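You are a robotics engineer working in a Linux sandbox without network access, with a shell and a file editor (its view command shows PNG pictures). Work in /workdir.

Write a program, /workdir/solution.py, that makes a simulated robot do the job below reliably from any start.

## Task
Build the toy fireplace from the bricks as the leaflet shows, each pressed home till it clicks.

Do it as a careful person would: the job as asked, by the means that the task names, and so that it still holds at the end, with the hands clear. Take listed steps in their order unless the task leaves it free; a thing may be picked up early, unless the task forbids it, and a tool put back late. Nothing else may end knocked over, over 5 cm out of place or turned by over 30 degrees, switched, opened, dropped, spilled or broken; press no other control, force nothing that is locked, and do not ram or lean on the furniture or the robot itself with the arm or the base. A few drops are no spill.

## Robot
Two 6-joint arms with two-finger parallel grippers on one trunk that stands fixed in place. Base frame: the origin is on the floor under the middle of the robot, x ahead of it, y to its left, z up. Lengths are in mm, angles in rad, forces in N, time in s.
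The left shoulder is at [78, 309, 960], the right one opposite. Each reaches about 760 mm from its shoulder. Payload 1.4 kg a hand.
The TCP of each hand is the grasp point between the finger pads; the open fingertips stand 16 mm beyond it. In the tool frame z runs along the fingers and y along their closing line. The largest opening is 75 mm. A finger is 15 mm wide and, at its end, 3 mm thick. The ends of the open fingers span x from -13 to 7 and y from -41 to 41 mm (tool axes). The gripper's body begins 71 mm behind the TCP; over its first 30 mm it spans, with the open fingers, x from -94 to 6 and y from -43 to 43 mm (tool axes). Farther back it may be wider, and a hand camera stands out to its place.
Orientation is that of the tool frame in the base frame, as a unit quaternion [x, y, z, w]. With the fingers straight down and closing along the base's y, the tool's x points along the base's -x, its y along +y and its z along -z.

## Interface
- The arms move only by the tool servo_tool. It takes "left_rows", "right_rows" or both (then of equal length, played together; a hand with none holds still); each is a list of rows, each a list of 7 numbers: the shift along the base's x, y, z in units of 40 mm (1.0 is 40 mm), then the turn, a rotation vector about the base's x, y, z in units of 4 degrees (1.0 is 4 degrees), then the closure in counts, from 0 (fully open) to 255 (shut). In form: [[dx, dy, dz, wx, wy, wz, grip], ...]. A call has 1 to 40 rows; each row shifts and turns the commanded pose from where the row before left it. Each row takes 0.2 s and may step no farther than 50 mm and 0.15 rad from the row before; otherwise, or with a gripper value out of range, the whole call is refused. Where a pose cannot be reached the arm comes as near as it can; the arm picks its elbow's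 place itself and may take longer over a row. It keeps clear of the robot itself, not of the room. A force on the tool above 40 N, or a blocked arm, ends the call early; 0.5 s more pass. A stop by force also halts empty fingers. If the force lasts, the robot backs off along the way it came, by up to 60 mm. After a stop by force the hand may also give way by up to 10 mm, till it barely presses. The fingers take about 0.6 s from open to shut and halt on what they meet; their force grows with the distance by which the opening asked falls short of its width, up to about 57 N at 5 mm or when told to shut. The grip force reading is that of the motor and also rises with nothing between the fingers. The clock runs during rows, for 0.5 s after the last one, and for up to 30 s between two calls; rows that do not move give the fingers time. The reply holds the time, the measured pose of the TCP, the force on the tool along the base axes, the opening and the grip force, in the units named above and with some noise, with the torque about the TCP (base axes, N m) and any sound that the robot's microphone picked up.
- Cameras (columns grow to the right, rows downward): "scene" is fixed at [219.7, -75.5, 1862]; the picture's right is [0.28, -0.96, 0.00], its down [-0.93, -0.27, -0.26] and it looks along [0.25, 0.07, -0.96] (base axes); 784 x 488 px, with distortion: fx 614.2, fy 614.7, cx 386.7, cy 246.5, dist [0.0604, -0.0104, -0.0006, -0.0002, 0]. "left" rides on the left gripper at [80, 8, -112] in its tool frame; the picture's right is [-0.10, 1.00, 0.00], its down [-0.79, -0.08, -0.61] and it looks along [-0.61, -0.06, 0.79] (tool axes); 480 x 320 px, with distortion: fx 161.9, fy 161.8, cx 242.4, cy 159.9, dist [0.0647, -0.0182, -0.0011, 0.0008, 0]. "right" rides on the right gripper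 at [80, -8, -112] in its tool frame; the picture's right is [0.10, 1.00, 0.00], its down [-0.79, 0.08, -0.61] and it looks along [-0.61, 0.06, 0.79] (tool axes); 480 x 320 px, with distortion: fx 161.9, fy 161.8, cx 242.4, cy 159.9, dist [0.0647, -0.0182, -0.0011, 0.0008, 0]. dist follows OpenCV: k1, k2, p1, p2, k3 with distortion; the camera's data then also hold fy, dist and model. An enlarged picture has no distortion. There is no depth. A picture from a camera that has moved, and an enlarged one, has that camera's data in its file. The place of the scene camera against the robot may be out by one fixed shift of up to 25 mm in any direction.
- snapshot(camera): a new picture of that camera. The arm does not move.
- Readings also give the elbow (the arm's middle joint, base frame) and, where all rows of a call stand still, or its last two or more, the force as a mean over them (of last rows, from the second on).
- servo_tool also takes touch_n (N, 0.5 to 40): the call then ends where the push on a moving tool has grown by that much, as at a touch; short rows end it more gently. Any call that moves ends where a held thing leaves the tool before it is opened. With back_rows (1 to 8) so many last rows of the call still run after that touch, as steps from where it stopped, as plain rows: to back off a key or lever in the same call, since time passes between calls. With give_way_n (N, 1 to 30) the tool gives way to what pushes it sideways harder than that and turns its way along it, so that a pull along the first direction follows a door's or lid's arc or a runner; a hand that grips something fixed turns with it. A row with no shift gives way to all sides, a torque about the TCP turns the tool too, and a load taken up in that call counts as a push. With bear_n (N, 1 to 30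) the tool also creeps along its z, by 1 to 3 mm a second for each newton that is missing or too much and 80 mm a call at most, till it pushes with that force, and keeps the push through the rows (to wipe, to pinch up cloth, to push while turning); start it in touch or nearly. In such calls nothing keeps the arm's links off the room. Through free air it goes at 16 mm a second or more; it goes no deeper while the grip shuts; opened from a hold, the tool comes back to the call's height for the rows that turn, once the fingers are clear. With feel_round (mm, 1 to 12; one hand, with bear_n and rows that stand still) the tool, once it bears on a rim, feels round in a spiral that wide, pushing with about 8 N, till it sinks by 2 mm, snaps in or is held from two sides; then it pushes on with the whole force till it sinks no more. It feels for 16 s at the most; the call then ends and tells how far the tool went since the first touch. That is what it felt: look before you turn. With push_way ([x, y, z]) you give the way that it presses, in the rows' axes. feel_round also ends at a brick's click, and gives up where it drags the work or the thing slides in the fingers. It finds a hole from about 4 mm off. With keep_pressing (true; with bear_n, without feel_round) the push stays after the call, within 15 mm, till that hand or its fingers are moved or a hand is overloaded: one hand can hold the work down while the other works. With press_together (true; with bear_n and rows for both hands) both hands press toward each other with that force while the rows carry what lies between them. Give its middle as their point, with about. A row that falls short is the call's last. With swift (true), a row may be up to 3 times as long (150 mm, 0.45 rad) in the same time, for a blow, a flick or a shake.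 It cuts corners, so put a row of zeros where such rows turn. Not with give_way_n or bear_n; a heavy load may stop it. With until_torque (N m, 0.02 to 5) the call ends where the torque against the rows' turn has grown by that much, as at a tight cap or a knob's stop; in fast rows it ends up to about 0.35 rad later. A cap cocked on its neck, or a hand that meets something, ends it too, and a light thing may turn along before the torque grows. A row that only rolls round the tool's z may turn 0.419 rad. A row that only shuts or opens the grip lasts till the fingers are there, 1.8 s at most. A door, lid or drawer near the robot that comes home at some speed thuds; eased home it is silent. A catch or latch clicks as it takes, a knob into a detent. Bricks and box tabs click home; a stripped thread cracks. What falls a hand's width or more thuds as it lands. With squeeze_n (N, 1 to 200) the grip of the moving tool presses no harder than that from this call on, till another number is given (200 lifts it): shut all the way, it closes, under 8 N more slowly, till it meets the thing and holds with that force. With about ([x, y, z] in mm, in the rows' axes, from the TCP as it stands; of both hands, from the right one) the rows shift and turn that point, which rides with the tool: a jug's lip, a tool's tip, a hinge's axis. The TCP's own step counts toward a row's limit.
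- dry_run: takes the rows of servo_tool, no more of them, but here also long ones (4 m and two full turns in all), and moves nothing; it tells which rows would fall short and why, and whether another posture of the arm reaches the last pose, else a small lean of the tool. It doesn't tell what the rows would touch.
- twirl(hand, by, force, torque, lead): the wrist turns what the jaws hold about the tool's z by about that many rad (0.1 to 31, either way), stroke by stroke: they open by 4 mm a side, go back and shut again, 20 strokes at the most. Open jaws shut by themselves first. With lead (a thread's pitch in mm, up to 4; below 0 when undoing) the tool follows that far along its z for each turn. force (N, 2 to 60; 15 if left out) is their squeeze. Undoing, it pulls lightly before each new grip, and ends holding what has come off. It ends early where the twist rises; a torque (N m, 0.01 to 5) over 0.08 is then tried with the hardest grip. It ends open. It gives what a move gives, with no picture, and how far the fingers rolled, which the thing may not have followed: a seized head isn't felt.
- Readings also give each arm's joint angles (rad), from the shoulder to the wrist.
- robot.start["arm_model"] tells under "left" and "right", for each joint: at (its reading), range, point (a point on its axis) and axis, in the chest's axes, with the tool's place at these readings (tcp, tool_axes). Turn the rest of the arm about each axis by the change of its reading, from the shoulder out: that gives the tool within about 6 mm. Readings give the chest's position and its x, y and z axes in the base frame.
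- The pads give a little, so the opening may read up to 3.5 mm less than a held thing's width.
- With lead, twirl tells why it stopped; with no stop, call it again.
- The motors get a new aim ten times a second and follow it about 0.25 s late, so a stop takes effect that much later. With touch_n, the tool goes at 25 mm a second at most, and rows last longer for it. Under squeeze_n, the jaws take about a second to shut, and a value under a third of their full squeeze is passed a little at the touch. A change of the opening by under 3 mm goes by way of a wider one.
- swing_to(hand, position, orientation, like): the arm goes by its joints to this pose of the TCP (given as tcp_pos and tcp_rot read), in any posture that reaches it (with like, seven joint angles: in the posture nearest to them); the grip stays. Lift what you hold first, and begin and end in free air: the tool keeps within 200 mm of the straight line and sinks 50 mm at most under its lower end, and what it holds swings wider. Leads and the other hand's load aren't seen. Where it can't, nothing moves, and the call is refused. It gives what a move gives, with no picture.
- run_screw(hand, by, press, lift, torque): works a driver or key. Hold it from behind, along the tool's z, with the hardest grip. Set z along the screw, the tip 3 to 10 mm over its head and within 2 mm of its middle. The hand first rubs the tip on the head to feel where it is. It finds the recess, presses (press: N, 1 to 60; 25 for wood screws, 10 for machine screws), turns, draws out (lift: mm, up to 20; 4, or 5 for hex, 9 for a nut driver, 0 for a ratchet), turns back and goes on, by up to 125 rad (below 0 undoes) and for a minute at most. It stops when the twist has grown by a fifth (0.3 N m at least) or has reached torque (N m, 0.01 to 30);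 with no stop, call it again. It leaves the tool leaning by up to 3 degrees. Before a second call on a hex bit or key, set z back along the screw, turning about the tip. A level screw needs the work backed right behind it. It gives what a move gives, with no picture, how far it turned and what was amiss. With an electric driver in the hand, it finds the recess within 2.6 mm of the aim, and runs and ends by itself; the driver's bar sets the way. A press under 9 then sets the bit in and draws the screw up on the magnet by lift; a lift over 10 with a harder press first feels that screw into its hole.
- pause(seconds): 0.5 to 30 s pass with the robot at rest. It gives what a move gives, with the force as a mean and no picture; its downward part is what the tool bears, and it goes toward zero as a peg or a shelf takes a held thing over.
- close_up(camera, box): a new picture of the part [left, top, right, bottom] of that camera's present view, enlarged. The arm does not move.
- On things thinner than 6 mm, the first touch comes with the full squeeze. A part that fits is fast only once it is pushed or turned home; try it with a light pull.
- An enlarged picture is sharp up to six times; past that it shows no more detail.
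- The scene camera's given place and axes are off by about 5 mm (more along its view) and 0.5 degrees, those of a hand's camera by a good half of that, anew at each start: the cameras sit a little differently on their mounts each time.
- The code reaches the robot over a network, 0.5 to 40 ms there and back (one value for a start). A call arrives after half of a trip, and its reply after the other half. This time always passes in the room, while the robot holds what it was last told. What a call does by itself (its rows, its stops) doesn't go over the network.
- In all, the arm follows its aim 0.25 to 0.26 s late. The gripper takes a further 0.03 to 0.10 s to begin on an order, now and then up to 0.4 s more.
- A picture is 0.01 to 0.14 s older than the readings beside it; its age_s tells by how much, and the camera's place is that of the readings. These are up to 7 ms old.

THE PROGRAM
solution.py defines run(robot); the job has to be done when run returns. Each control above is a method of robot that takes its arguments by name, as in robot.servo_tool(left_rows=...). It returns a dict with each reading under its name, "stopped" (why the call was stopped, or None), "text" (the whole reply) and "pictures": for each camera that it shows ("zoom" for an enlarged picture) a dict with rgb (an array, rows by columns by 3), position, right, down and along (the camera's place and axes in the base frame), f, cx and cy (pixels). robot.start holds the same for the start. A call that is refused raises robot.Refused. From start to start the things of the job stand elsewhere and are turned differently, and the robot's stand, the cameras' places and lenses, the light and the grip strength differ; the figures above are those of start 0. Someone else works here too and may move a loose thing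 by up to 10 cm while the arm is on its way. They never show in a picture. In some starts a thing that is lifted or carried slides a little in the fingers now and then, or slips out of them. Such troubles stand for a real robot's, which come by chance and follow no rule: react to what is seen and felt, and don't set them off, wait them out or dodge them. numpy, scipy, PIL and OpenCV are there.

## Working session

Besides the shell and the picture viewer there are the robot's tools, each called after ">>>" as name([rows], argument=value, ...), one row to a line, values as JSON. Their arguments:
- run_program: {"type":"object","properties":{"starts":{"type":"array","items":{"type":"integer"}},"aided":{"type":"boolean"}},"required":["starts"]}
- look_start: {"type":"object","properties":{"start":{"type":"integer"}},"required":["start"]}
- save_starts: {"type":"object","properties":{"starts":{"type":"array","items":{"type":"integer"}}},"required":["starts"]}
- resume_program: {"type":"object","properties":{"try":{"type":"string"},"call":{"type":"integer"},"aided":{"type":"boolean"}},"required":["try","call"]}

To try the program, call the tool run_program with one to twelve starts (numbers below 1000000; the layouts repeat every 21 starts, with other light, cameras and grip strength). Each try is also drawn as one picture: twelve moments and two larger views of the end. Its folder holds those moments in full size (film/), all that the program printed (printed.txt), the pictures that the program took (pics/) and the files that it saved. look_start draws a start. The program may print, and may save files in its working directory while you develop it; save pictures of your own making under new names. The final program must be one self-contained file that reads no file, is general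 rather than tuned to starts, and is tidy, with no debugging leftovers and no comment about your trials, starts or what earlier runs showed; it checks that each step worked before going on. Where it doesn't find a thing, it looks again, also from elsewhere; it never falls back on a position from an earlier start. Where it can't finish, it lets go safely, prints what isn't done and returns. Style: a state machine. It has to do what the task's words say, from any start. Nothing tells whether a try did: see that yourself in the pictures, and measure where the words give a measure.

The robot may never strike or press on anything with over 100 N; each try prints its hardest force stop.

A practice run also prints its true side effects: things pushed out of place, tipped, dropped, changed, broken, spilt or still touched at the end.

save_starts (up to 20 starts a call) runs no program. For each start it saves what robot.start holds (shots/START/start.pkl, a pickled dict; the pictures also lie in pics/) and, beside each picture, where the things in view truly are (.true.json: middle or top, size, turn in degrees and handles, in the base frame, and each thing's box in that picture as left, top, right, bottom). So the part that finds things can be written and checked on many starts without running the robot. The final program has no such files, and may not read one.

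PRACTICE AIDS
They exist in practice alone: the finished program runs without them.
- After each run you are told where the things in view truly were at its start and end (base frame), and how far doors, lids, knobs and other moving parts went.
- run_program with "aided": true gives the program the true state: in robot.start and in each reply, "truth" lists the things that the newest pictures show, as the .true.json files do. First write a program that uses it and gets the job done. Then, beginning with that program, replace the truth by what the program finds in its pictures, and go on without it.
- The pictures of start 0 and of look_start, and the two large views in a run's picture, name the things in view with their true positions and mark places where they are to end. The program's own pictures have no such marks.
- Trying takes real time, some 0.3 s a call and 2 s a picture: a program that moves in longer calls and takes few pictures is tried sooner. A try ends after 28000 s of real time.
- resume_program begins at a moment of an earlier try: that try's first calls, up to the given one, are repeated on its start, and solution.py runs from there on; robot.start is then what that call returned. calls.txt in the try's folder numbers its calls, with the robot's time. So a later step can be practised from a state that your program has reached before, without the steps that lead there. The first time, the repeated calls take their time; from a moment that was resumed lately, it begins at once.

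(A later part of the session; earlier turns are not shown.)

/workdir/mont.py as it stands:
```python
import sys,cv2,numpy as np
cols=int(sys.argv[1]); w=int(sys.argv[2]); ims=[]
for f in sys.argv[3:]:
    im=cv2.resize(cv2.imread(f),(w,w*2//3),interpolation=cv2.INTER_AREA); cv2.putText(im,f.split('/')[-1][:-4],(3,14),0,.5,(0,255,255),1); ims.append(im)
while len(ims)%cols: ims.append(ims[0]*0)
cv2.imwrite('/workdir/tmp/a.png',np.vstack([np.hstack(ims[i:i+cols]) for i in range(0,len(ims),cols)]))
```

View /workdir/tmp/a.png

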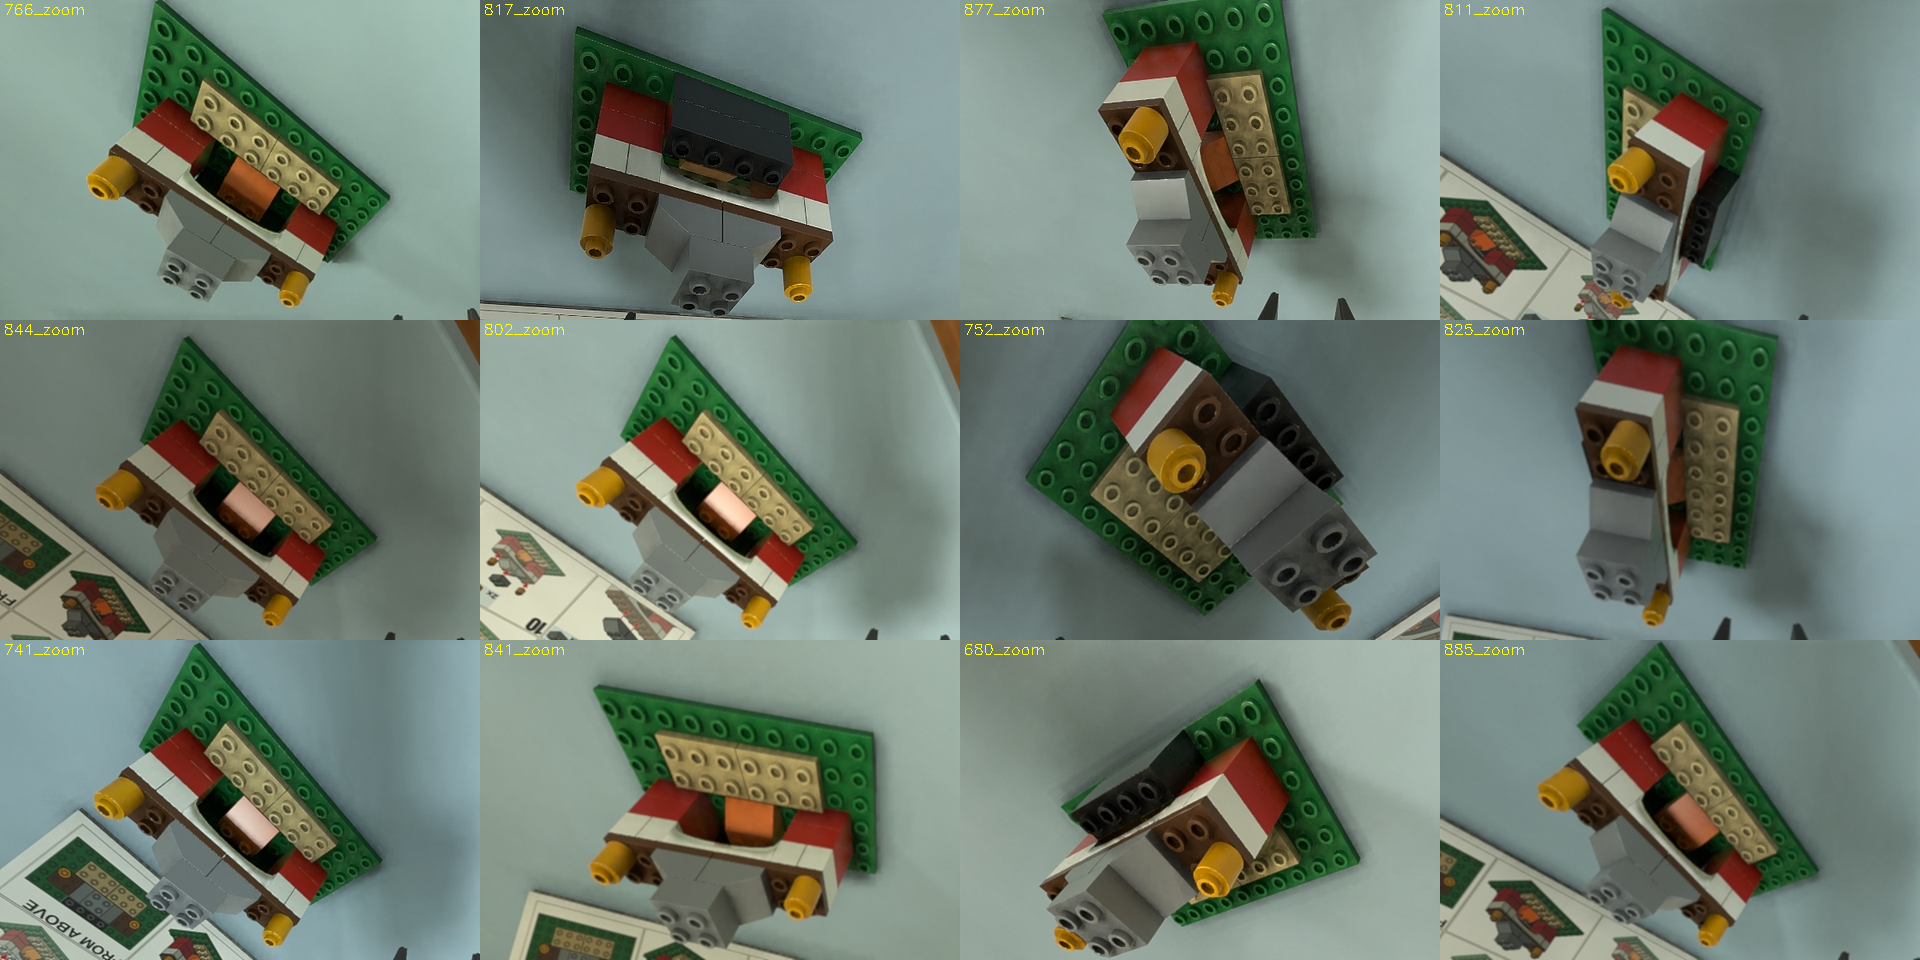

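>>> run_program(starts=[3013,3014,3015,3016,3017,3018,3019,3020,3021])

```text
start 3013: the program ran to its end; ended at 1178 s after 783 calls; force stops 0; side effects: none; picture: runs/050_start3013/film.png
truly, at the start (base frame, mm): green base plate middle [552.0, -141.0, 745.0], turned 98.0 degrees; black one-by-four brick middle [622.0, 60.0, 752.0], turned 134.0 degrees; black one-by-four brick middle [412.0, -514.0, 752.0], turned -135.0 degrees; orange two-by-two sloped brick middle [447.0, -263.0, 752.0], turned -129.0 degrees; beige two-by-three building plate middle [459.0, 279.0, 745.0], turned 39.0 degrees; beige two-by-three building plate middle [673.0, -99.0, 745.0], turned 113.0 degrees; red two-by-two brick middle [478.0, 44.0, 752.0], turned -175.0 degrees; red two-by-two brick middle [377.0, 43.0, 752.0], turned 29.0 degrees; red two-by-two brick middle [460.0, 109.0, 752.0], turned 131.0 degrees; red two-by-two brick middle [627.0, -307.0, 752.0], turned 78.0 degrees; white two-by-six arch brick middle [521.0, -421.0, 752.0], turned 87.0 degrees; white one-by-two brick middle [478.0, -316.0, 752.0], turned 173.0 degrees; white one-by-two brick middle [393.0, 374.0, 752.0], turned -178.0 degrees; brown two-by-four building plate middle [574.0, 177.0, 745.0], turned 95.0 degrees; brown two-by-four building plate middle [551.0, 32.0, 745.0], turned 96.0 degrees; grey two-by-two sloped brick middle [487.0, -512.0, 752.0], turned -132.0 degrees
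truly, at the end (base frame, mm): green base plate middle [498.0, -149.0, 745.0], turned 97.0 degrees; black one-by-four brick middle [538.0, -144.0, 777.0], turned 96.0 degrees; black one-by-four brick middle [538.0, -144.0, 758.0], turned 96.0 degrees; orange two-by-two sloped brick middle [514.0, -147.0, 758.0], turned -174.0 degrees; beige two-by-three building plate middle [480.0, -127.0, 752.0], turned -83.0 degrees; beige two-by-three building plate middle [485.0, -174.0, 752.0], turned -84.0 degrees; red two-by-two brick middle [520.0, -195.0, 758.0], turned -174.0 degrees; red two-by-two brick middle [509.0, -99.0, 758.0], turned -174.0 degrees; red two-by-two brick middle [520.0, -195.0, 777.0], turned 6.0 degrees; red two-by-two brick middle [509.0, -99.0, 777.0], turned 96.0 degrees; white two-by-six arch brick middle [514.0, -147.0, 796.0], turned -83.0 degrees; white one-by-two brick middle [508.0, -91.0, 796.0], turned -174.0 degrees; white one-by-two brick middle [520.0, -203.0, 796.0], turned -174.0 degrees; brown two-by-four building plate middle [510.0, -115.0, 809.0], turned -83.0 degrees; brown two-by-four building plate middle [518.0, -179.0, 809.0], turned 97.0 degrees; grey two-by-two sloped brick middle [516.0, -163.0, 822.0], turned -83.0 degrees
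The fireplace is built.

start 3014: the program ran to its end; ended at 997 s after 662 calls; force stops 0; side effects: none; picture: runs/050_start3014/film.png
truly, at the start (base frame, mm): green base plate middle [473.0, -53.0, 745.0], turned 159.0 degrees; black one-by-four brick middle [425.0, -177.0, 752.0], turned 178.0 degrees; black one-by-four brick middle [333.0, -158.0, 752.0], turned 120.0 degrees; orange two-by-two sloped brick middle [558.0, -277.0, 752.0], turned 3.0 degrees; beige two-by-three building plate middle [521.0, -177.0, 745.0], turned -17.0 degrees; beige two-by-three building plate middle [352.0, -534.0, 745.0], turned 130.0 degrees; red two-by-two brick middle [336.0, -47.0, 752.0], turned 38.0 degrees; red two-by-two brick middle [415.0, 143.0, 752.0], turned -49.0 degrees; red two-by-two brick middle [512.0, 114.0, 752.0], turned -138.0 degrees; red two-by-two brick middle [457.0, -333.0, 752.0], turned -156.0 degrees; white two-by-six arch brick middle [481.0, -458.0, 752.0], turned -132.0 degrees; white one-by-two brick middle [549.0, -337.0, 752.0], turned 23.0 degrees; white one-by-two brick middle [521.0, 187.0, 752.0], turned -1.0 degrees; brown two-by-four building plate middle [548.0, 298.0, 745.0], turned 121.0 degrees; brown two-by-four building plate middle [379.0, -296.0, 745.0], turned 176.0 degrees; grey two-by-two sloped brick middle [618.0, -344.0, 752.0], turned 23.0 degrees
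truly, at the end (base frame, mm): green base plate middle [415.0, 9.0, 745.0], turned 144.0 degrees; black one-by-four brick middle [392.0, -23.0, 758.0], turned -36.0 degrees; black one-by-four brick middle [392.0, -23.0, 777.0], turned 144.0 degrees; orange two-by-two sloped brick middle [406.0, -3.0, 758.0], turned 54.0 degrees; beige two-by-three building plate middle [444.0, 8.0, 752.0], turned -36.0 degrees; beige two-by-three building plate middle [406.0, 37.0, 752.0], turned -36.0 degrees; red two-by-two brick middle [444.0, -32.0, 758.0], turned 144.0 degrees; red two-by-two brick middle [367.0, 25.0, 758.0], turned 54.0 degrees; red two-by-two brick middle [367.0, 25.0, 777.0], turned -126.0 degrees; red two-by-two brick middle [445.0, -32.0, 777.0], turned -126.0 degrees; white two-by-six arch brick middle [406.0, -3.0, 797.0], turned -36.0 degrees; white one-by-two brick middle [451.0, -36.0, 797.0], turned 54.0 degrees; white one-by-two brick middle [361.0, 30.0, 797.0], turned -126.0 degrees; brown two-by-four building plate middle [380.0, 16.0, 809.0], turned 144.0 degrees; brown two-by-four building plate middle [432.0, -22.0, 809.0], turned -36.0 degrees; grey two-by-two sloped brick middle [393.0, 6.0, 822.0], turned 143.0 degrees
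The fireplace is built.

start 3015: the program ran to its end; ended at 1122 s after 756 calls; force stops 0; side effects: none; picture: runs/050_start3015/film.png
truly, at the start (base frame, mm): green base plate middle [547.0, -202.0, 745.0], turned -91.0 degrees; black one-by-four brick middle [532.0, 239.0, 752.0], turned 14.0 degrees; black one-by-four brick middle [395.0, -424.0, 752.0], turned -28.0 degrees; orange two-by-two sloped brick middle [483.0, -591.0, 752.0], turned 168.0 degrees; beige two-by-three building plate middle [704.0, 220.0, 745.0], turned -5.0 degrees; beige two-by-three building plate middle [449.0, -256.0, 745.0], turned 174.0 degrees; red two-by-two brick middle [381.0, 33.0, 752.0], turned 59.0 degrees; red two-by-two brick middle [535.0, -23.0, 752.0], turned -31.0 degrees; red two-by-two brick middle [527.0, -87.0, 752.0], turned -2.0 degrees; red two-by-two brick middle [567.0, -342.0, 752.0], turned 125.0 degrees; white two-by-six arch brick middle [678.0, -237.0, 752.0], turned -146.0 degrees; white one-by-two brick middle [368.0, -542.0, 752.0], turned -79.0 degrees; white one-by-two brick middle [731.0, 43.0, 752.0], turned 163.0 degrees; brown two-by-four building plate middle [494.0, 51.0, 745.0], turned 118.0 degrees; brown two-by-four building plate middle [386.0, -184.0, 745.0], turned -107.0 degrees; grey two-by-two sloped brick middle [641.0, -363.0, 752.0], turned -155.0 degrees
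truly, at the end (base frame, mm): green base plate middle [525.0, -220.0, 745.0], turned -90.0 degrees; black one-by-four brick middle [565.0, -220.0, 777.0], turned -90.0 degrees; black one-by-four brick middle [565.0, -220.0, 758.0], turned -90.0 degrees; orange two-by-two sloped brick middle [541.0, -220.0, 758.0], turned 180.0 degrees; beige two-by-three building plate middle [509.0, -196.0, 752.0], turned 90.0 degrees; beige two-by-three building plate middle [509.0, -244.0, 752.0], turned -90.0 degrees; red two-by-two brick middle [541.0, -268.0, 758.0], turned 0.0 degrees; red two-by-two brick middle [541.0, -268.0, 777.0], turned -180.0 degrees; red two-by-two brick middle [541.0, -172.0, 758.0], turned 0.0 degrees; red two-by-two brick middle [541.0, -172.0, 777.0], turned -90.0 degrees; white two-by-six arch brick middle [541.0, -220.0, 796.0], turned 90.0 degrees; white one-by-two brick middle [541.0, -164.0, 797.0], turned -180.0 degrees; white one-by-two brick middle [541.0, -276.0, 796.0], turned 0.0 degrees; brown two-by-four building plate middle [541.0, -252.0, 809.0], turned 90.0 degrees; brown two-by-four building plate middle [541.0, -188.0, 809.0], turned 90.0 degrees; grey two-by-two sloped brick middle [541.0, -236.0, 822.0], turned -90.0 degrees
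PICK: the black 1x4 brick is not where it was
The fireplace is built.

start 3016: the program ran to its end; ended at 1145 s after 742 calls; force stops 0; side effects: none; picture: runs/050_start3016/film.png
truly, at the start (base frame, mm): green base plate middle [486.0, -8.0, 745.0], turned 125.0 degrees; black one-by-four brick middle [411.0, 336.0, 752.0], turned -4.0 degrees; black one-by-four brick middle [524.0, -385.0, 752.0], turned 5.0 degrees; orange two-by-two sloped brick middle [363.0, -54.0, 752.0], turned -141.0 degrees; beige two-by-three building plate middle [678.0, -13.0, 745.0], turned 92.0 degrees; beige two-by-three building plate middle [485.0, -327.0, 745.0], turned -92.0 degrees; red two-by-two brick middle [675.0, 310.0, 752.0], turned -172.0 degrees; red two-by-two brick middle [646.0, 99.0, 752.0], turned -164.0 degrees; red two-by-two brick middle [432.0, 157.0, 752.0], turned 100.0 degrees; red two-by-two brick middle [616.0, -86.0, 752.0], turned -162.0 degrees; white two-by-six arch brick middle [502.0, -189.0, 752.0], turned -87.0 degrees; white one-by-two brick middle [600.0, -318.0, 752.0], turned 98.0 degrees; white one-by-two brick middle [557.0, 121.0, 752.0], turned -179.0 degrees; brown two-by-four building plate middle [550.0, 346.0, 745.0], turned 107.0 degrees; brown two-by-four building plate middle [565.0, 210.0, 745.0], turned -46.0 degrees; grey two-by-two sloped brick middle [693.0, -275.0, 752.0], turned -86.0 degrees
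truly, at the end (base frame, mm): green base plate middle [461.0, -11.0, 745.0], turned 125.0 degrees; black one-by-four brick middle [428.0, -34.0, 777.0], turned -55.0 degrees; black one-by-four brick middle [428.0, -34.0, 758.0], turned 125.0 degrees; orange two-by-two sloped brick middle [448.0, -21.0, 758.0], turned 35.0 degrees; beige two-by-three building plate middle [488.0, -22.0, 752.0], turned 125.0 degrees; beige two-by-three building plate middle [461.0, 17.0, 752.0], turned -55.0 degrees; red two-by-two brick middle [475.0, -60.0, 777.0], turned -145.0 degrees; red two-by-two brick middle [421.0, 19.0, 777.0], turned -146.0 degrees; red two-by-two brick middle [475.0, -60.0, 758.0], turned 35.0 degrees; red two-by-two brick middle [421.0, 19.0, 758.0], turned -145.0 degrees; white two-by-six arch brick middle [448.0, -20.0, 797.0], turned 125.0 degrees; white one-by-two brick middle [480.0, -67.0, 797.0], turned 35.0 degrees; white one-by-two brick middle [416.0, 26.0, 797.0], turned 35.0 degrees; brown two-by-four building plate middle [430.0, 6.0, 809.0], turned 125.0 degrees; brown two-by-four building plate middle [466.0, -47.0, 809.0], turned -55.0 degrees; grey two-by-two sloped brick middle [439.0, -7.0, 822.0], turned 125.0 degrees
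PICK: the black 1x4 brick is not where it was
The fireplace is built.

start 3017: the program ran to its end; ended at 1066 s after 698 calls; force stops 0; side effects: none; picture: runs/050_start3017/film.png
truly, at the start (base frame, mm): green base plate middle [489.0, -51.0, 745.0], turned -96.0 degrees; black one-by-four brick middle [601.0, 87.0, 752.0], turned -166.0 degrees; black one-by-four brick middle [603.0, -194.0, 752.0], turned -23.0 degrees; orange two-by-two sloped brick middle [444.0, -195.0, 752.0], turned 41.0 degrees; beige two-by-three building plate middle [366.0, -247.0, 745.0], turned 143.0 degrees; beige two-by-three building plate middle [346.0, -509.0, 745.0], turned 18.0 degrees; red two-by-two brick middle [410.0, 150.0, 752.0], turned -68.0 degrees; red two-by-two brick middle [378.0, 32.0, 752.0], turned 118.0 degrees; red two-by-two brick middle [486.0, 98.0, 752.0], turned 170.0 degrees; red two-by-two brick middle [554.0, -566.0, 752.0], turned -105.0 degrees; white two-by-six arch brick middle [465.0, -429.0, 752.0], turned -115.0 degrees; white one-by-two brick middle [589.0, -499.0, 752.0], turned 97.0 degrees; white one-by-two brick middle [340.0, 224.0, 752.0], turned -170.0 degrees; brown two-by-four building plate middle [363.0, -129.0, 745.0], turned -39.0 degrees; brown two-by-four building plate middle [466.0, 183.0, 745.0], turned -85.0 degrees; grey two-by-two sloped brick middle [434.0, -286.0, 752.0], turned 145.0 degrees
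truly, at the end (base frame, mm): green base plate middle [457.0, -64.0, 745.0], turned -83.0 degrees; black one-by-four brick middle [417.0, -69.0, 777.0], turned 97.0 degrees; black one-by-four brick middle [417.0, -69.0, 758.0], turned 97.0 degrees; orange two-by-two sloped brick middle [441.0, -66.0, 758.0], turned 7.0 degrees; beige two-by-three building plate middle [470.0, -38.0, 752.0], turned 97.0 degrees; beige two-by-three building plate middle [476.0, -86.0, 752.0], turned -83.0 degrees; red two-by-two brick middle [447.0, -114.0, 777.0], turned 97.0 degrees; red two-by-two brick middle [447.0, -114.0, 758.0], turned 7.0 degrees; red two-by-two brick middle [435.0, -19.0, 758.0], turned -173.0 degrees; red two-by-two brick middle [435.0, -19.0, 777.0], turned 7.0 degrees; white two-by-six arch brick middle [441.0, -66.0, 796.0], turned -83.0 degrees; white one-by-two brick middle [448.0, -122.0, 796.0], turned -173.0 degrees; white one-by-two brick middle [434.0, -11.0, 796.0], turned -173.0 degrees; brown two-by-four building plate middle [445.0, -98.0, 809.0], turned 97.0 degrees; brown two-by-four building plate middle [437.0, -34.0, 809.0], turned -83.0 degrees; grey two-by-two sloped brick middle [443.0, -82.0, 822.0], turned -83.0 degrees
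PICK: the red 2x2 brick is not where it was
SEAT: the yellow round brick clings to the studs
PRESS: the yellow round brick is not seen at its place
The fireplace is built.

start 3018: the program ran to its end; ended at 1145 s after 746 calls; force stops 0; side effects: none; picture: runs/050_start3018/film.png
truly, at the start (base frame, mm): green base plate middle [592.0, -96.0, 745.0], turned -174.0 degrees; black one-by-four brick middle [367.0, -181.0, 752.0], turned 100.0 degrees; black one-by-four brick middle [533.0, -300.0, 752.0], turned -56.0 degrees; orange two-by-two sloped brick middle [390.0, -536.0, 752.0], turned -106.0 degrees; beige two-by-three building plate middle [416.0, 65.0, 745.0], turned -59.0 degrees; beige two-by-three building plate middle [554.0, -379.0, 745.0], turned 18.0 degrees; red two-by-two brick middle [493.0, 23.0, 752.0], turned -21.0 degrees; red two-by-two brick middle [466.0, 274.0, 752.0], turned -119.0 degrees; red two-by-two brick middle [589.0, 267.0, 752.0], turned -72.0 degrees; red two-by-two brick middle [574.0, -206.0, 752.0], turned -113.0 degrees; white two-by-six arch brick middle [409.0, -277.0, 752.0], turned 143.0 degrees; white one-by-two brick middle [543.0, -532.0, 752.0], turned 19.0 degrees; white one-by-two brick middle [481.0, 333.0, 752.0], turned 145.0 degrees; brown two-by-four building plate middle [615.0, 339.0, 745.0], turned 116.0 degrees; brown two-by-four building plate middle [639.0, 108.0, 745.0], turned -141.0 degrees; grey two-by-two sloped brick middle [650.0, -281.0, 752.0], turned -159.0 degrees
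truly, at the end (base frame, mm): green base plate middle [483.0, -130.0, 745.0], turned -180.0 degrees; black one-by-four brick middle [483.0, -90.0, 777.0], turned 1.0 degrees; black one-by-four brick middle [483.0, -90.0, 758.0], turned 0.0 degrees; orange two-by-two sloped brick middle [483.0, -114.0, 758.0], turned -89.0 degrees; beige two-by-three building plate middle [508.0, -146.0, 752.0], turned 0.0 degrees; beige two-by-three building plate middle [460.0, -146.0, 752.0], turned -180.0 degrees; red two-by-two brick middle [435.0, -115.0, 758.0], turned 90.0 degrees; red two-by-two brick middle [435.0, -115.0, 777.0], turned 90.0 degrees; red two-by-two brick middle [531.0, -114.0, 777.0], turned 0.0 degrees; red two-by-two brick middle [531.0, -114.0, 758.0], turned 0.0 degrees; white two-by-six arch brick middle [483.0, -114.0, 796.0], turned -180.0 degrees; white one-by-two brick middle [539.0, -114.0, 796.0], turned 91.0 degrees; white one-by-two brick middle [427.0, -115.0, 797.0], turned 91.0 degrees; brown two-by-four building plate middle [451.0, -114.0, 809.0], turned -180.0 degrees; brown two-by-four building plate middle [515.0, -114.0, 809.0], turned -180.0 degrees; grey two-by-two sloped brick middle [499.0, -114.0, 822.0], turned 0.0 degrees
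The fireplace is built.

start 3019: the program ran to its end; ended at 1212 s after 775 calls; force stops 0; side effects: none; picture: runs/050_start3019/film.png
truly, at the start (base frame, mm): green base plate middle [664.0, -100.0, 745.0], turned 77.0 degrees; black one-by-four brick middle [483.0, -26.0, 752.0], turned -138.0 degrees; black one-by-four brick middle [539.0, -283.0, 752.0], turned 5.0 degrees; orange two-by-two sloped brick middle [663.0, -259.0, 752.0], turned -76.0 degrees; beige two-by-three building plate middle [430.0, 387.0, 745.0], turned -54.0 degrees; beige two-by-three building plate middle [455.0, -236.0, 745.0], turned 122.0 degrees; red two-by-two brick middle [621.0, 68.0, 752.0], turned -171.0 degrees; red two-by-two brick middle [600.0, 205.0, 752.0], turned 156.0 degrees; red two-by-two brick middle [627.0, 275.0, 752.0], turned -110.0 degrees; red two-by-two brick middle [724.0, -401.0, 752.0], turned 136.0 degrees; white two-by-six arch brick middle [449.0, -117.0, 752.0], turned 24.0 degrees; white one-by-two brick middle [470.0, -381.0, 752.0], turned 122.0 degrees; white one-by-two brick middle [450.0, 238.0, 752.0], turned 42.0 degrees; brown two-by-four building plate middle [528.0, 291.0, 745.0], turned 167.0 degrees; brown two-by-four building plate middle [503.0, 86.0, 745.0], turned -80.0 degrees; grey two-by-two sloped brick middle [533.0, -498.0, 752.0], turned 130.0 degrees
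truly, at the end (base frame, mm): green base plate middle [489.0, -158.0, 745.0], turned 120.0 degrees; black one-by-four brick middle [524.0, -138.0, 777.0], turned 120.0 degrees; black one-by-four brick middle [524.0, -138.0, 758.0], turned -60.0 degrees; orange two-by-two sloped brick middle [503.0, -150.0, 758.0], turned -149.0 degrees; beige two-by-three building plate middle [488.0, -187.0, 752.0], turned -60.0 degrees; beige two-by-three building plate middle [463.0, -145.0, 752.0], turned 120.0 degrees; red two-by-two brick middle [528.0, -191.0, 777.0], turned 30.0 degrees; red two-by-two brick middle [479.0, -108.0, 758.0], turned 120.0 degrees; red two-by-two brick middle [527.0, -191.0, 758.0], turned 120.0 degrees; red two-by-two brick middle [479.0, -108.0, 777.0], turned -150.0 degrees; white two-by-six arch brick middle [503.0, -150.0, 797.0], turned -60.0 degrees; white one-by-two brick middle [532.0, -198.0, 797.0], turned -149.0 degrees; white one-by-two brick middle [475.0, -101.0, 797.0], turned -149.0 degrees; brown two-by-four building plate middle [520.0, -177.0, 809.0], turned 120.0 degrees; brown two-by-four building plate middle [487.0, -122.0, 809.0], turned 120.0 degrees; grey two-by-two sloped brick middle [495.0, -136.0, 822.0], turned 120.0 degrees
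The fireplace is built.

start 3020: the program ran to its end; ended at 1233 s after 815 calls; force stops 0; side effects: none; picture: runs/050_start3020/film.png
truly, at the start (base frame, mm): green base plate middle [531.0, -120.0, 745.0], turned -89.0 degrees; black one-by-four brick middle [607.0, 83.0, 752.0], turned 88.0 degrees; black one-by-four brick middle [411.0, -502.0, 752.0], turned -81.0 degrees; orange two-by-two sloped brick middle [461.0, -319.0, 752.0], turned 139.0 degrees; beige two-by-three building plate middle [392.0, 70.0, 745.0], turned -95.0 degrees; beige two-by-three building plate middle [371.0, -419.0, 745.0], turned 155.0 degrees; red two-by-two brick middle [452.0, 227.0, 752.0], turned 135.0 degrees; red two-by-two brick middle [603.0, -3.0, 752.0], turned 28.0 degrees; red two-by-two brick middle [421.0, -89.0, 752.0], turned -10.0 degrees; red two-by-two brick middle [639.0, -181.0, 752.0], turned -70.0 degrees; white two-by-six arch brick middle [637.0, -295.0, 752.0], turned 161.0 degrees; white one-by-two brick middle [615.0, -453.0, 752.0], turned 167.0 degrees; white one-by-two brick middle [448.0, -35.0, 752.0], turned -162.0 degrees; brown two-by-four building plate middle [609.0, 315.0, 745.0], turned -96.0 degrees; brown two-by-four building plate middle [510.0, 100.0, 745.0], turned -146.0 degrees; grey two-by-two sloped brick middle [459.0, -545.0, 752.0], turned -178.0 degrees
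truly, at the end (base frame, mm): green base plate middle [497.0, -170.0, 745.0], turned -91.0 degrees; black one-by-four brick middle [537.0, -171.0, 777.0], turned 89.0 degrees; black one-by-four brick middle [537.0, -171.0, 758.0], turned -91.0 degrees; orange two-by-two sloped brick middle [513.0, -171.0, 758.0], turned 179.0 degrees; beige two-by-three building plate middle [482.0, -146.0, 752.0], turned -91.0 degrees; beige two-by-three building plate middle [481.0, -194.0, 752.0], turned -91.0 degrees; red two-by-two brick middle [512.0, -219.0, 758.0], turned 89.0 degrees; red two-by-two brick middle [512.0, -219.0, 777.0], turned -91.0 degrees; red two-by-two brick middle [514.0, -123.0, 758.0], turned -1.0 degrees; red two-by-two brick middle [514.0, -123.0, 777.0], turned -91.0 degrees; white two-by-six arch brick middle [513.0, -171.0, 796.0], turned 89.0 degrees; white one-by-two brick middle [512.0, -227.0, 796.0], turned 178.0 degrees; white one-by-two brick middle [514.0, -115.0, 796.0], turned -1.0 degrees; brown two-by-four building plate middle [513.0, -203.0, 809.0], turned -91.0 degrees; brown two-by-four building plate middle [514.0, -139.0, 809.0], turned -91.0 degrees; grey two-by-two sloped brick middle [513.0, -187.0, 822.0], turned -91.0 degrees
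PICK: the black 1x4 brick is not where it was
The fireplace is built.

start 3021: the program ran to its end; ended at 954 s after 649 calls; force stops 0; side effects: none; picture: runs/050_start3021/film.png
truly, at the start (base frame, mm): green base plate middle [396.0, 24.0, 745.0], turned 168.0 degrees; black one-by-four brick middle [555.0, 98.0, 752.0], turned -146.0 degrees; black one-by-four brick middle [660.0, -296.0, 752.0], turned -53.0 degrees; orange two-by-two sloped brick middle [434.0, -222.0, 752.0], turned -8.0 degrees; beige two-by-three building plate middle [562.0, 297.0, 745.0], turned -149.0 degrees; beige two-by-three building plate middle [376.0, -232.0, 745.0], turned 86.0 degrees; red two-by-two brick middle [510.0, 193.0, 752.0], turned -166.0 degrees; red two-by-two brick middle [585.0, 161.0, 752.0], turned 96.0 degrees; red two-by-two brick middle [343.0, 250.0, 752.0], turned -125.0 degrees; red two-by-two brick middle [477.0, -125.0, 752.0], turned -40.0 degrees; white two-by-six arch brick middle [367.0, -394.0, 752.0], turned 155.0 degrees; white one-by-two brick middle [540.0, -104.0, 752.0], turned -27.0 degrees; white one-by-two brick middle [414.0, 343.0, 752.0], turned -47.0 degrees; brown two-by-four building plate middle [594.0, 381.0, 745.0], turned -107.0 degrees; brown two-by-four building plate middle [356.0, 160.0, 745.0], turned -55.0 degrees; grey two-by-two sloped brick middle [398.0, -95.0, 752.0], turned 133.0 degrees
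truly, at the end (base frame, mm): green base plate middle [395.0, 25.0, 745.0], turned 167.0 degrees; black one-by-four brick middle [404.0, 64.0, 758.0], turned 167.0 degrees; black one-by-four brick middle [404.0, 64.0, 777.0], turned -13.0 degrees; orange two-by-two sloped brick middle [399.0, 40.0, 758.0], turned -103.0 degrees; beige two-by-three building plate middle [415.0, 4.0, 752.0], turned 167.0 degrees; beige two-by-three building plate middle [368.0, 15.0, 752.0], turned 167.0 degrees; red two-by-two brick middle [352.0, 51.0, 758.0], turned 167.0 degrees; red two-by-two brick middle [445.0, 30.0, 777.0], turned -103.0 degrees; red two-by-two brick middle [445.0, 30.0, 758.0], turned -103.0 degrees; red two-by-two brick middle [352.0, 51.0, 777.0], turned 167.0 degrees; white two-by-six arch brick middle [399.0, 40.0, 796.0], turned 167.0 degrees; white one-by-two brick middle [344.0, 53.0, 796.0], turned -103.0 degrees; white one-by-two brick middle [453.0, 28.0, 796.0], turned -103.0 degrees; brown two-by-four building plate middle [367.0, 47.0, 809.0], turned -13.0 degrees; brown two-by-four building plate middle [430.0, 33.0, 809.0], turned -13.0 degrees; grey two-by-two sloped brick middle [383.0, 44.0, 822.0], turned 167.0 degrees
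The fireplace is built.
```

```bash
cd /workdir && md5sum solution.py final049.py && ./py mont.py 3 560 $(for d in runs/050_*; do ls $d/pics/*_zoom.png | sort -V | tail -1; done) && ls -d runs/050_* && for d in runs/050_*; do echo "== $d"; cat $d/printed.txt | tail -12; done
```

```text
18054b39dbd416bd4988b084908ec7cc  solution.py
18054b39dbd416bd4988b084908ec7cc  final049.py
runs/050_start3013
runs/050_start3014
runs/050_start3015
runs/050_start3016
runs/050_start3017
runs/050_start3018
runs/050_start3019
runs/050_start3020
runs/050_start3021
== runs/050_start3013
The fireplace is built.
== runs/050_start3014
The fireplace is built.
== runs/050_start3015
PICK: the black 1x4 brick is not where it was
The fireplace is built.
== runs/050_start3016
PICK: the black 1x4 brick is not where it was
The fireplace is built.
== runs/050_start3017
PICK: the red 2x2 brick is not where it was
SEAT: the yellow round brick clings to the studs
PRESS: the yellow round brick is not seen at its place
The fireplace is built.
== runs/050_start3018
The fireplace is built.
== runs/050_start3019
The fireplace is built.
== runs/050_start3020
PICK: the black 1x4 brick is not where it was
The fireplace is built.
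== runs/050_start3021
The fireplace is built.
```

View /workdir/tmp/a.png

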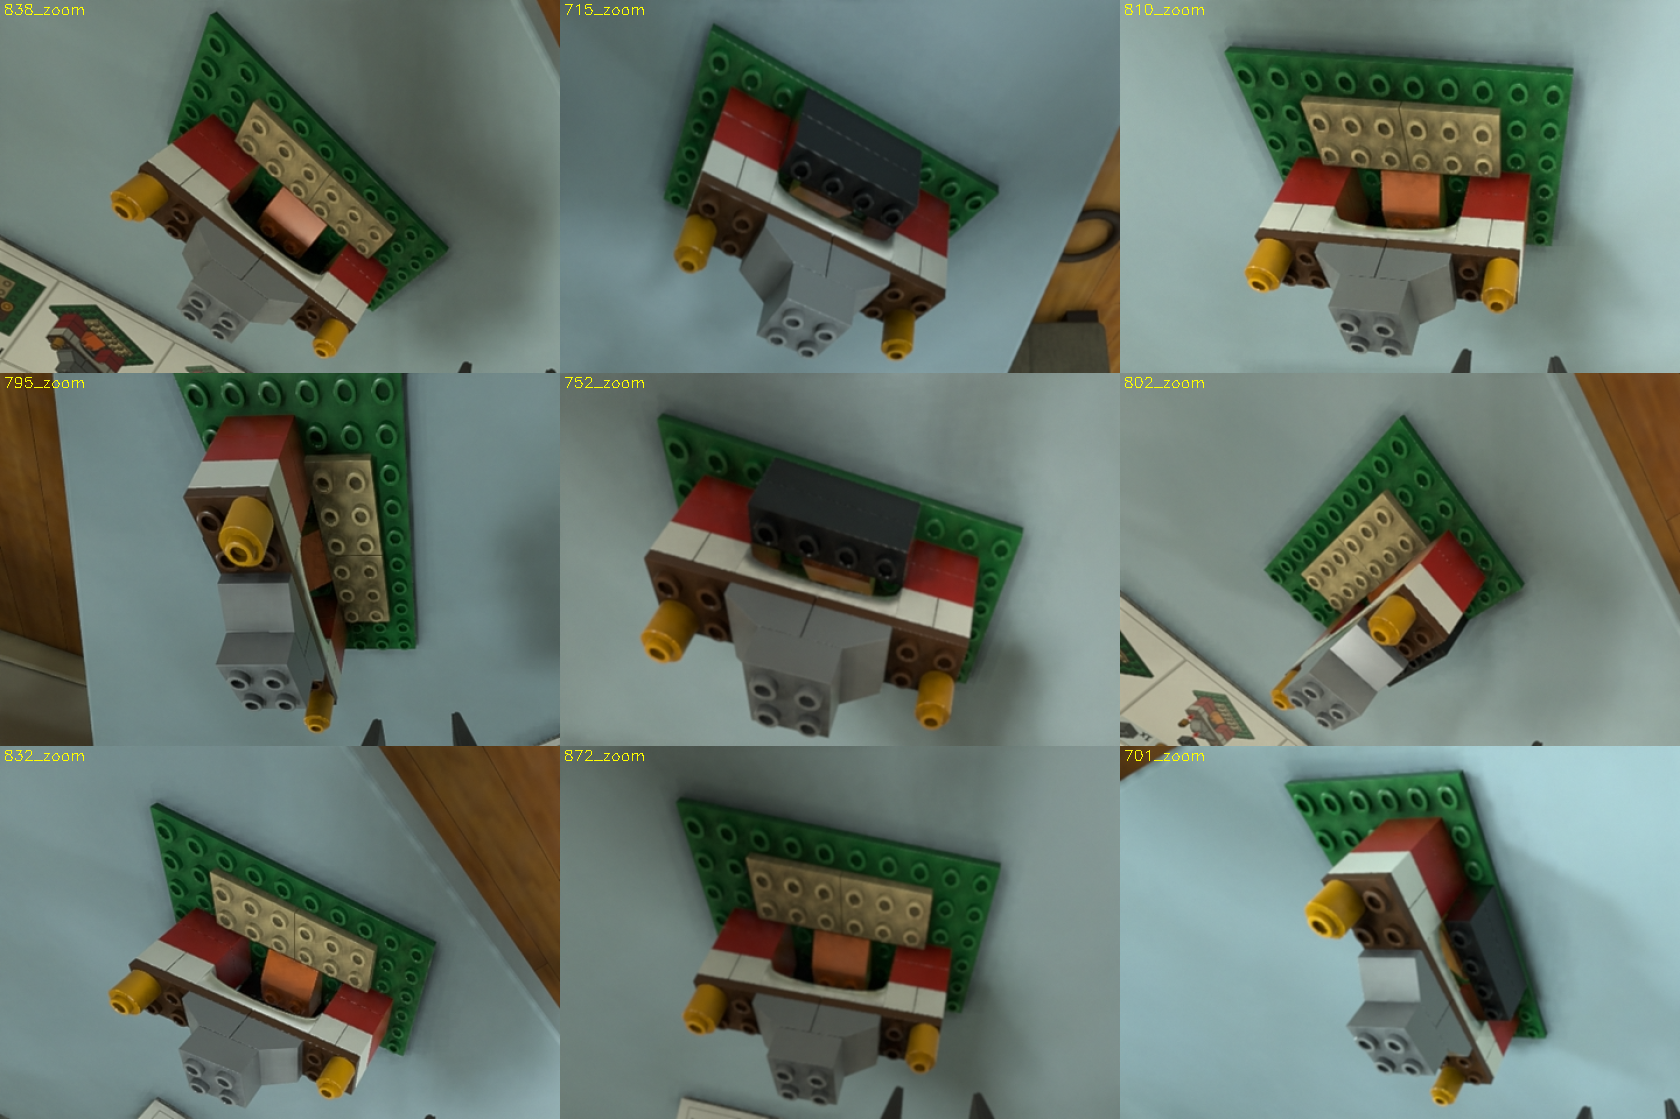

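```bash
cd /workdir && d=runs/050_start3017; ls $d; tail -130 $d/calls.txt | cut -c1-220; ls $d/pics/*.png | sort -V | tail -40
```

```text
calls.txt
film
film.png
pics
printed.txt
solution.py
569 857.8 s servo_tool
570 857.9 s close_up
571 861.6 s servo_tool
572 861.6 s close_up
573 865.2 s servo_tool
574 865.2 s close_up
575 871.4 s servo_tool
576 872.6 s servo_tool
577 873.9 s servo_tool
578 876.1 s servo_tool
579 876.1 s close_up
580 880.3 s servo_tool
581 880.4 s close_up
582 882.4 s servo_tool
583 882.5 s close_up
584 884.3 s servo_tool
585 884.3 s close_up
586 885.7 s servo_tool
587 887.5 s servo_tool
588 891.8 s servo_tool
589 891.8 s close_up
590 891.9 s close_up
591 895.0 s servo_tool
592 895.1 s close_up
593 897.0 s servo_tool
594 897.0 s close_up
595 899.4 s servo_tool
596 899.4 s close_up
597 903.0 s servo_tool
598 903.0 s close_up
599 909.2 s servo_tool
600 909.3 s close_up
601 911.0 s servo_tool
602 912.1 s servo_tool
603 912.2 s close_up
604 913.9 s servo_tool
605 913.9 s close_up
606 915.6 s servo_tool
607 915.6 s close_up
608 918.4 s servo_tool
609 918.4 s close_up
610 922.8 s servo_tool
611 922.9 s close_up
612 927.4 s servo_tool
613 927.5 s close_up
614 931.1 s servo_tool
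615 931.1 s close_up
616 937.3 s servo_tool
617 937.3 s close_up
618 939.0 s servo_tool
619 940.2 s servo_tool
620 940.2 s close_up
621 941.9 s servo_tool
622 941.9 s close_up
623 944.0 s servo_tool
624 945.1 s servo_tool
625 946.5 s servo_tool
626 948.3 s servo_tool
627 951.2 s servo_tool
628 951.2 s close_up
629 951.9 s close_up
630 953.2 s close_up
631 955.0 s servo_tool
632 957.0 s servo_tool
633 960.0 s servo_tool
634 960.0 s close_up
635 963.2 s servo_tool
636 963.3 s close_up
637 965.4 s servo_tool
638 965.5 s close_up
639 967.9 s servo_tool
640 968.0 s close_up
641 972.4 s servo_tool
642 972.5 s close_up
643 974.2 s servo_tool
644 976.1 s servo_tool
645 976.2 s close_up
646 980.8 s servo_tool
647 985.1 s servo_tool
648 985.1 s close_up
649 987.0 s servo_tool
650 987.0 s close_up
651 989.1 s servo_tool
652 989.2 s close_up
653 990.6 s servo_tool
654 992.4 s servo_tool
655 995.9 s servo_tool
656 996.0 s close_up
657 996.0 s close_up
658 998.7 s servo_tool
659 1001.1 s servo_tool
660 1001.2 s close_up
661 1003.1 s servo_tool
662 1003.2 s close_up
663 1005.5 s servo_tool
664 1005.6 s close_up
665 1009.9 s servo_tool
666 1009.9 s close_up
667 1011.5 s servo_tool
668 1013.1 s servo_tool
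669 1015.3 s servo_tool
670 1015.3 s close_up
671 1021.2 s servo_tool
672 1026.6 s servo_tool
673 1026.7 s close_up
674 1028.8 s servo_tool
675 1028.9 s close_up
676 1031.0 s servo_tool
677 1031.0 s close_up
678 1032.5 s servo_tool
679 1034.3 s servo_tool
680 1037.7 s servo_tool
681 1037.7 s close_up
682 1037.8 s close_up
683 1040.4 s servo_tool
684 1040.4 s close_up
685 1042.2 s servo_tool
686 1042.2 s close_up
687 1044.8 s servo_tool
688 1044.8 s close_up
689 1048.6 s servo_tool
690 1049.8 s servo_tool
691 1051.3 s servo_tool
692 1053.1 s servo_tool
693 1053.1 s close_up
694 1056.4 s servo_tool
695 1056.4 s close_up
696 1060.5 s servo_tool
697 1060.5 s close_up
698 1066.2 s servo_tool
runs/050_start3017/pics/655_zoom.png
runs/050_start3017/pics/657_zoom.png
runs/050_start3017/pics/659_zoom.png
runs/050_start3017/pics/661_zoom.png
runs/050_start3017/pics/663_zoom.png
runs/050_start3017/pics/666_zoom.png
runs/050_start3017/pics/668_zoom.png
runs/050_start3017/pics/670_zoom.png
runs/050_start3017/pics/673_zoom.png
runs/050_start3017/pics/675_zoom.png
runs/050_start3017/pics/681_zoom.png
runs/050_start3017/pics/682_zoom.png
runs/050_start3017/pics/683_zoom.png
runs/050_start3017/pics/687_zoom.png
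runs/050_start3017/pics/689_zoom.png
runs/050_start3017/pics/691_zoom.png
runs/050_start3017/pics/693_zoom.png
runs/050_start3017/pics/695_zoom.png
runs/050_start3017/pics/698_zoom.png
runs/050_start3017/pics/702_zoom.png
runs/050_start3017/pics/704_zoom.png
runs/050_start3017/pics/706_zoom.png
runs/050_start3017/pics/710_zoom.png
runs/050_start3017/pics/711_zoom.png
runs/050_start3017/pics/714_zoom.png
runs/050_start3017/pics/716_zoom.png
runs/050_start3017/pics/718_zoom.png
runs/050_start3017/pics/720_zoom.png
runs/050_start3017/pics/724_zoom.png
runs/050_start3017/pics/727_zoom.png
runs/050_start3017/pics/729_zoom.png
runs/050_start3017/pics/731_zoom.png
runs/050_start3017/pics/736_zoom.png
runs/050_start3017/pics/737_zoom.png
runs/050_start3017/pics/739_zoom.png
runs/050_start3017/pics/741_zoom.png
runs/050_start3017/pics/743_zoom.png
runs/050_start3017/pics/748_zoom.png
runs/050_start3017/pics/750_zoom.png
runs/050_start3017/pics/752_zoom.png
```

```bash
cd /workdir && grep -n "clings\|not seen at its place" -B25 -A22 solution.py | sed -n 1,190p
```

```text
1959-                raise Trouble(f"the {shape.name} is not where it was")
1960-        move.piece.place = move.start = arm.camera @ fit.T if move.piece.fallen else levelled(arm.camera @ fit.T)
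1961-
1962-    def gauge(self, span=3.0, again=True):
1963-        """Measures the piece under the hand against its goal; gives its offset (base plate's axes)."""
1964-        move, arm, parts = self.move, self.move.arm, parts_of(self.site.built)
1965-        shape, seen = move.piece.shape, inv(arm.eye) @ move.held
1966-        ring = COMPASS * (shape.radius + 14 + span)
1967-        foot = carry(inv(arm.camera) @ self.base, move.target[:3, 3] * (1, 1, 0) + ring)
1968-        picture = arm.look(np.vstack([carry(seen, shape.middle + ring), foot]))
1969-        model = fit_model(picture, parts, inv(arm.camera) @ self.base, arm.screens() + [shape.hull.moved(seen)],
1970-                          span, turns=1, count=2)
1971-        if model.quality < 0.7 and again:
1972-            self.look_at_model(arm)
1973-            return self.gauge(again=False)
1974-        walls = [solid.moved(model.T @ place) for kind, place in parts for solid in kind.solids
1975-                 if place[2, 3] + kind.height > move.target[2, 3] + 1]
1976-        if move.holding:
1977-            piece = self.fit_in_hand(picture, walls)
1978-        else:
1979-            piece = best_of(fit_parts(picture, alone(shape), seen, arm.screens() + walls, reach, spread, count=2)
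1980-                            for reach, spread in ((0, STEADY), (5, 4 * STEADY)))
1981-        if len(piece.outline) < 40:
1982-            piece.T, piece.quality = seen, 1
1983-        if min(piece.quality, model.quality) < 0.55:
1984:            raise Trouble(f"the {shape.name} is not seen at its place")
1985-        self.note_base(arm.camera @ model.T)
1986-        move.held = arm.eye @ piece.T
1987-        return (inv(model.T) @ piece.T - move.target)[:3, 3]
1988-
1989-    def grip_fits(self):
1990-        return abs(self.move.arm.width + 1.2 - self.move.grasp.width) < 3
1991-
1992-    def check_grip(self):
1993-        if not self.grip_fits():
1994-            raise Trouble(f"an opening of {self.move.arm.width:.0f} mm does not fit the {self.move.piece.shape.name}")
1995-
1996-    def fit_in_hand(self, picture, walls=()):
1997-        """Fits the held piece. If it is not plainly where it was, it has slid or turned between the pads."""
1998-        move, arm = self.move, self.move.arm
1999-        seek = functools.partial(fit_parts, picture, alone(move.piece.shape), inv(arm.eye) @ move.held,
2000-                                 arm.screens() + list(walls))
2001-        fit = seek(0, STEADY)
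2002-        for enough, span, turns, count in ((0.8, 5, (0,), 2), (0.7, 14, np.arange(-6, 7) * 5 * DEG, 4)):
2003-            if fit.quality < enough:
2004-                slid = seek(span, 4 * STEADY, turns=turns, axes=axes_across(move.held[1]), count=count)
2005-                fit = slid if slid.quality > fit.quality + 0.08 * (fit.quality > 0.62) else fit
2006-        return fit
--
2032-                self.sight(3)
2033-                miss = (inv(backed_off(move.start @ move.grasp.tool, rise)) @ arm.tool)[:3, 3]
2034-                if (np.abs(miss) < leeway * slack * (1 + attempt / 5)).all():
2035-                    break
2036-        move.held = inv(arm.tool) @ move.start
2037-        if norm(miss) > 4:
2038-            raise Trouble(f"the fingers do not get down beside the {move.piece.shape.name}")
2039-
2040-    def take_hold(self):
2041-        """Shuts the fingers, which brings the piece to the middle between them."""
2042-        move, arm = self.move, self.move.arm
2043-        arm.grip(0, free=False)
2044-        self.check_grip()
2045-        move.held = shift(y=-carry(move.held, move.piece.shape.middle)[1]) @ move.held
2046-        move.holding = True
2047-
2048-    def lift_off(self):
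2049-        """Lifts the piece off the studs. If the model comes along, it is set down again."""
2050-        move, stand = self.move, self.move.arm.tool
2051-        for _ in range(2):
2052-            move.arm.lift(5)
2053-            move.placed = self.gauge()[2] < STUD_HEIGHT + 0.5
2054-            if not move.placed:
2055-                return
2056-        move.arm.follow([stand], pace=6, free=False)
2057:        raise Trouble(f"the {move.piece.shape.name} clings to the studs")
2058-
2059-    def over_goal(self, offset):
2060-        """The hand's pose that brings the piece to its goal, but for an offset (base plate's axes)."""
2061-        return self.base @ shift(*offset) @ self.move.target @ inv(self.move.held)
2062-
2063-    def line_up(self, offset, tolerance):
2064-        for attempt in range(3):
2065-            self.move.arm.follow([self.over_goal(offset)], pace=6)
2066-            miss = self.gauge() - offset
2067-            if miss[2] > (3.5 if attempt else 6):
2068-                raise Trouble(f"something is under the {self.move.piece.shape.name}")
2069-            if norm(miss[:2]) < tolerance and miss[2] < 3.5:
2070-                break
2071-
2072-    def bear(self, offsets, forces, yaws=0.0, points=0.0):
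2073-        """Puts forces on the piece, one after the other; each at an offset from its goal, a yaw, and a point on it."""
2074-        move, arm, reads, each = self.move, self.move.arm, [], np.zeros_like(forces)
2075-        for offset, force, yaw, point in zip(each + offsets, forces, each[:, 0] + yaws, each + points):
2076-            stand = arm.reading_for(self.over_goal(offset) @ move.held @ turn(z=yaw) @ inv(move.held))
2077-            reads.append(arm.leaning(stand, self.base[:3, :3] @ force, carry(move.held, point)))
2078-        arm.play(reads, rest=2, free=False)
2079-
```

```bash
cd /workdir && d=runs/050_start3017; ./py mont.py 6 300 $(ls $d/pics/*_zoom.png | sort -V | tail -72 | head -42)
```

```text
(no output)
```

View /workdir/tmp/a.png

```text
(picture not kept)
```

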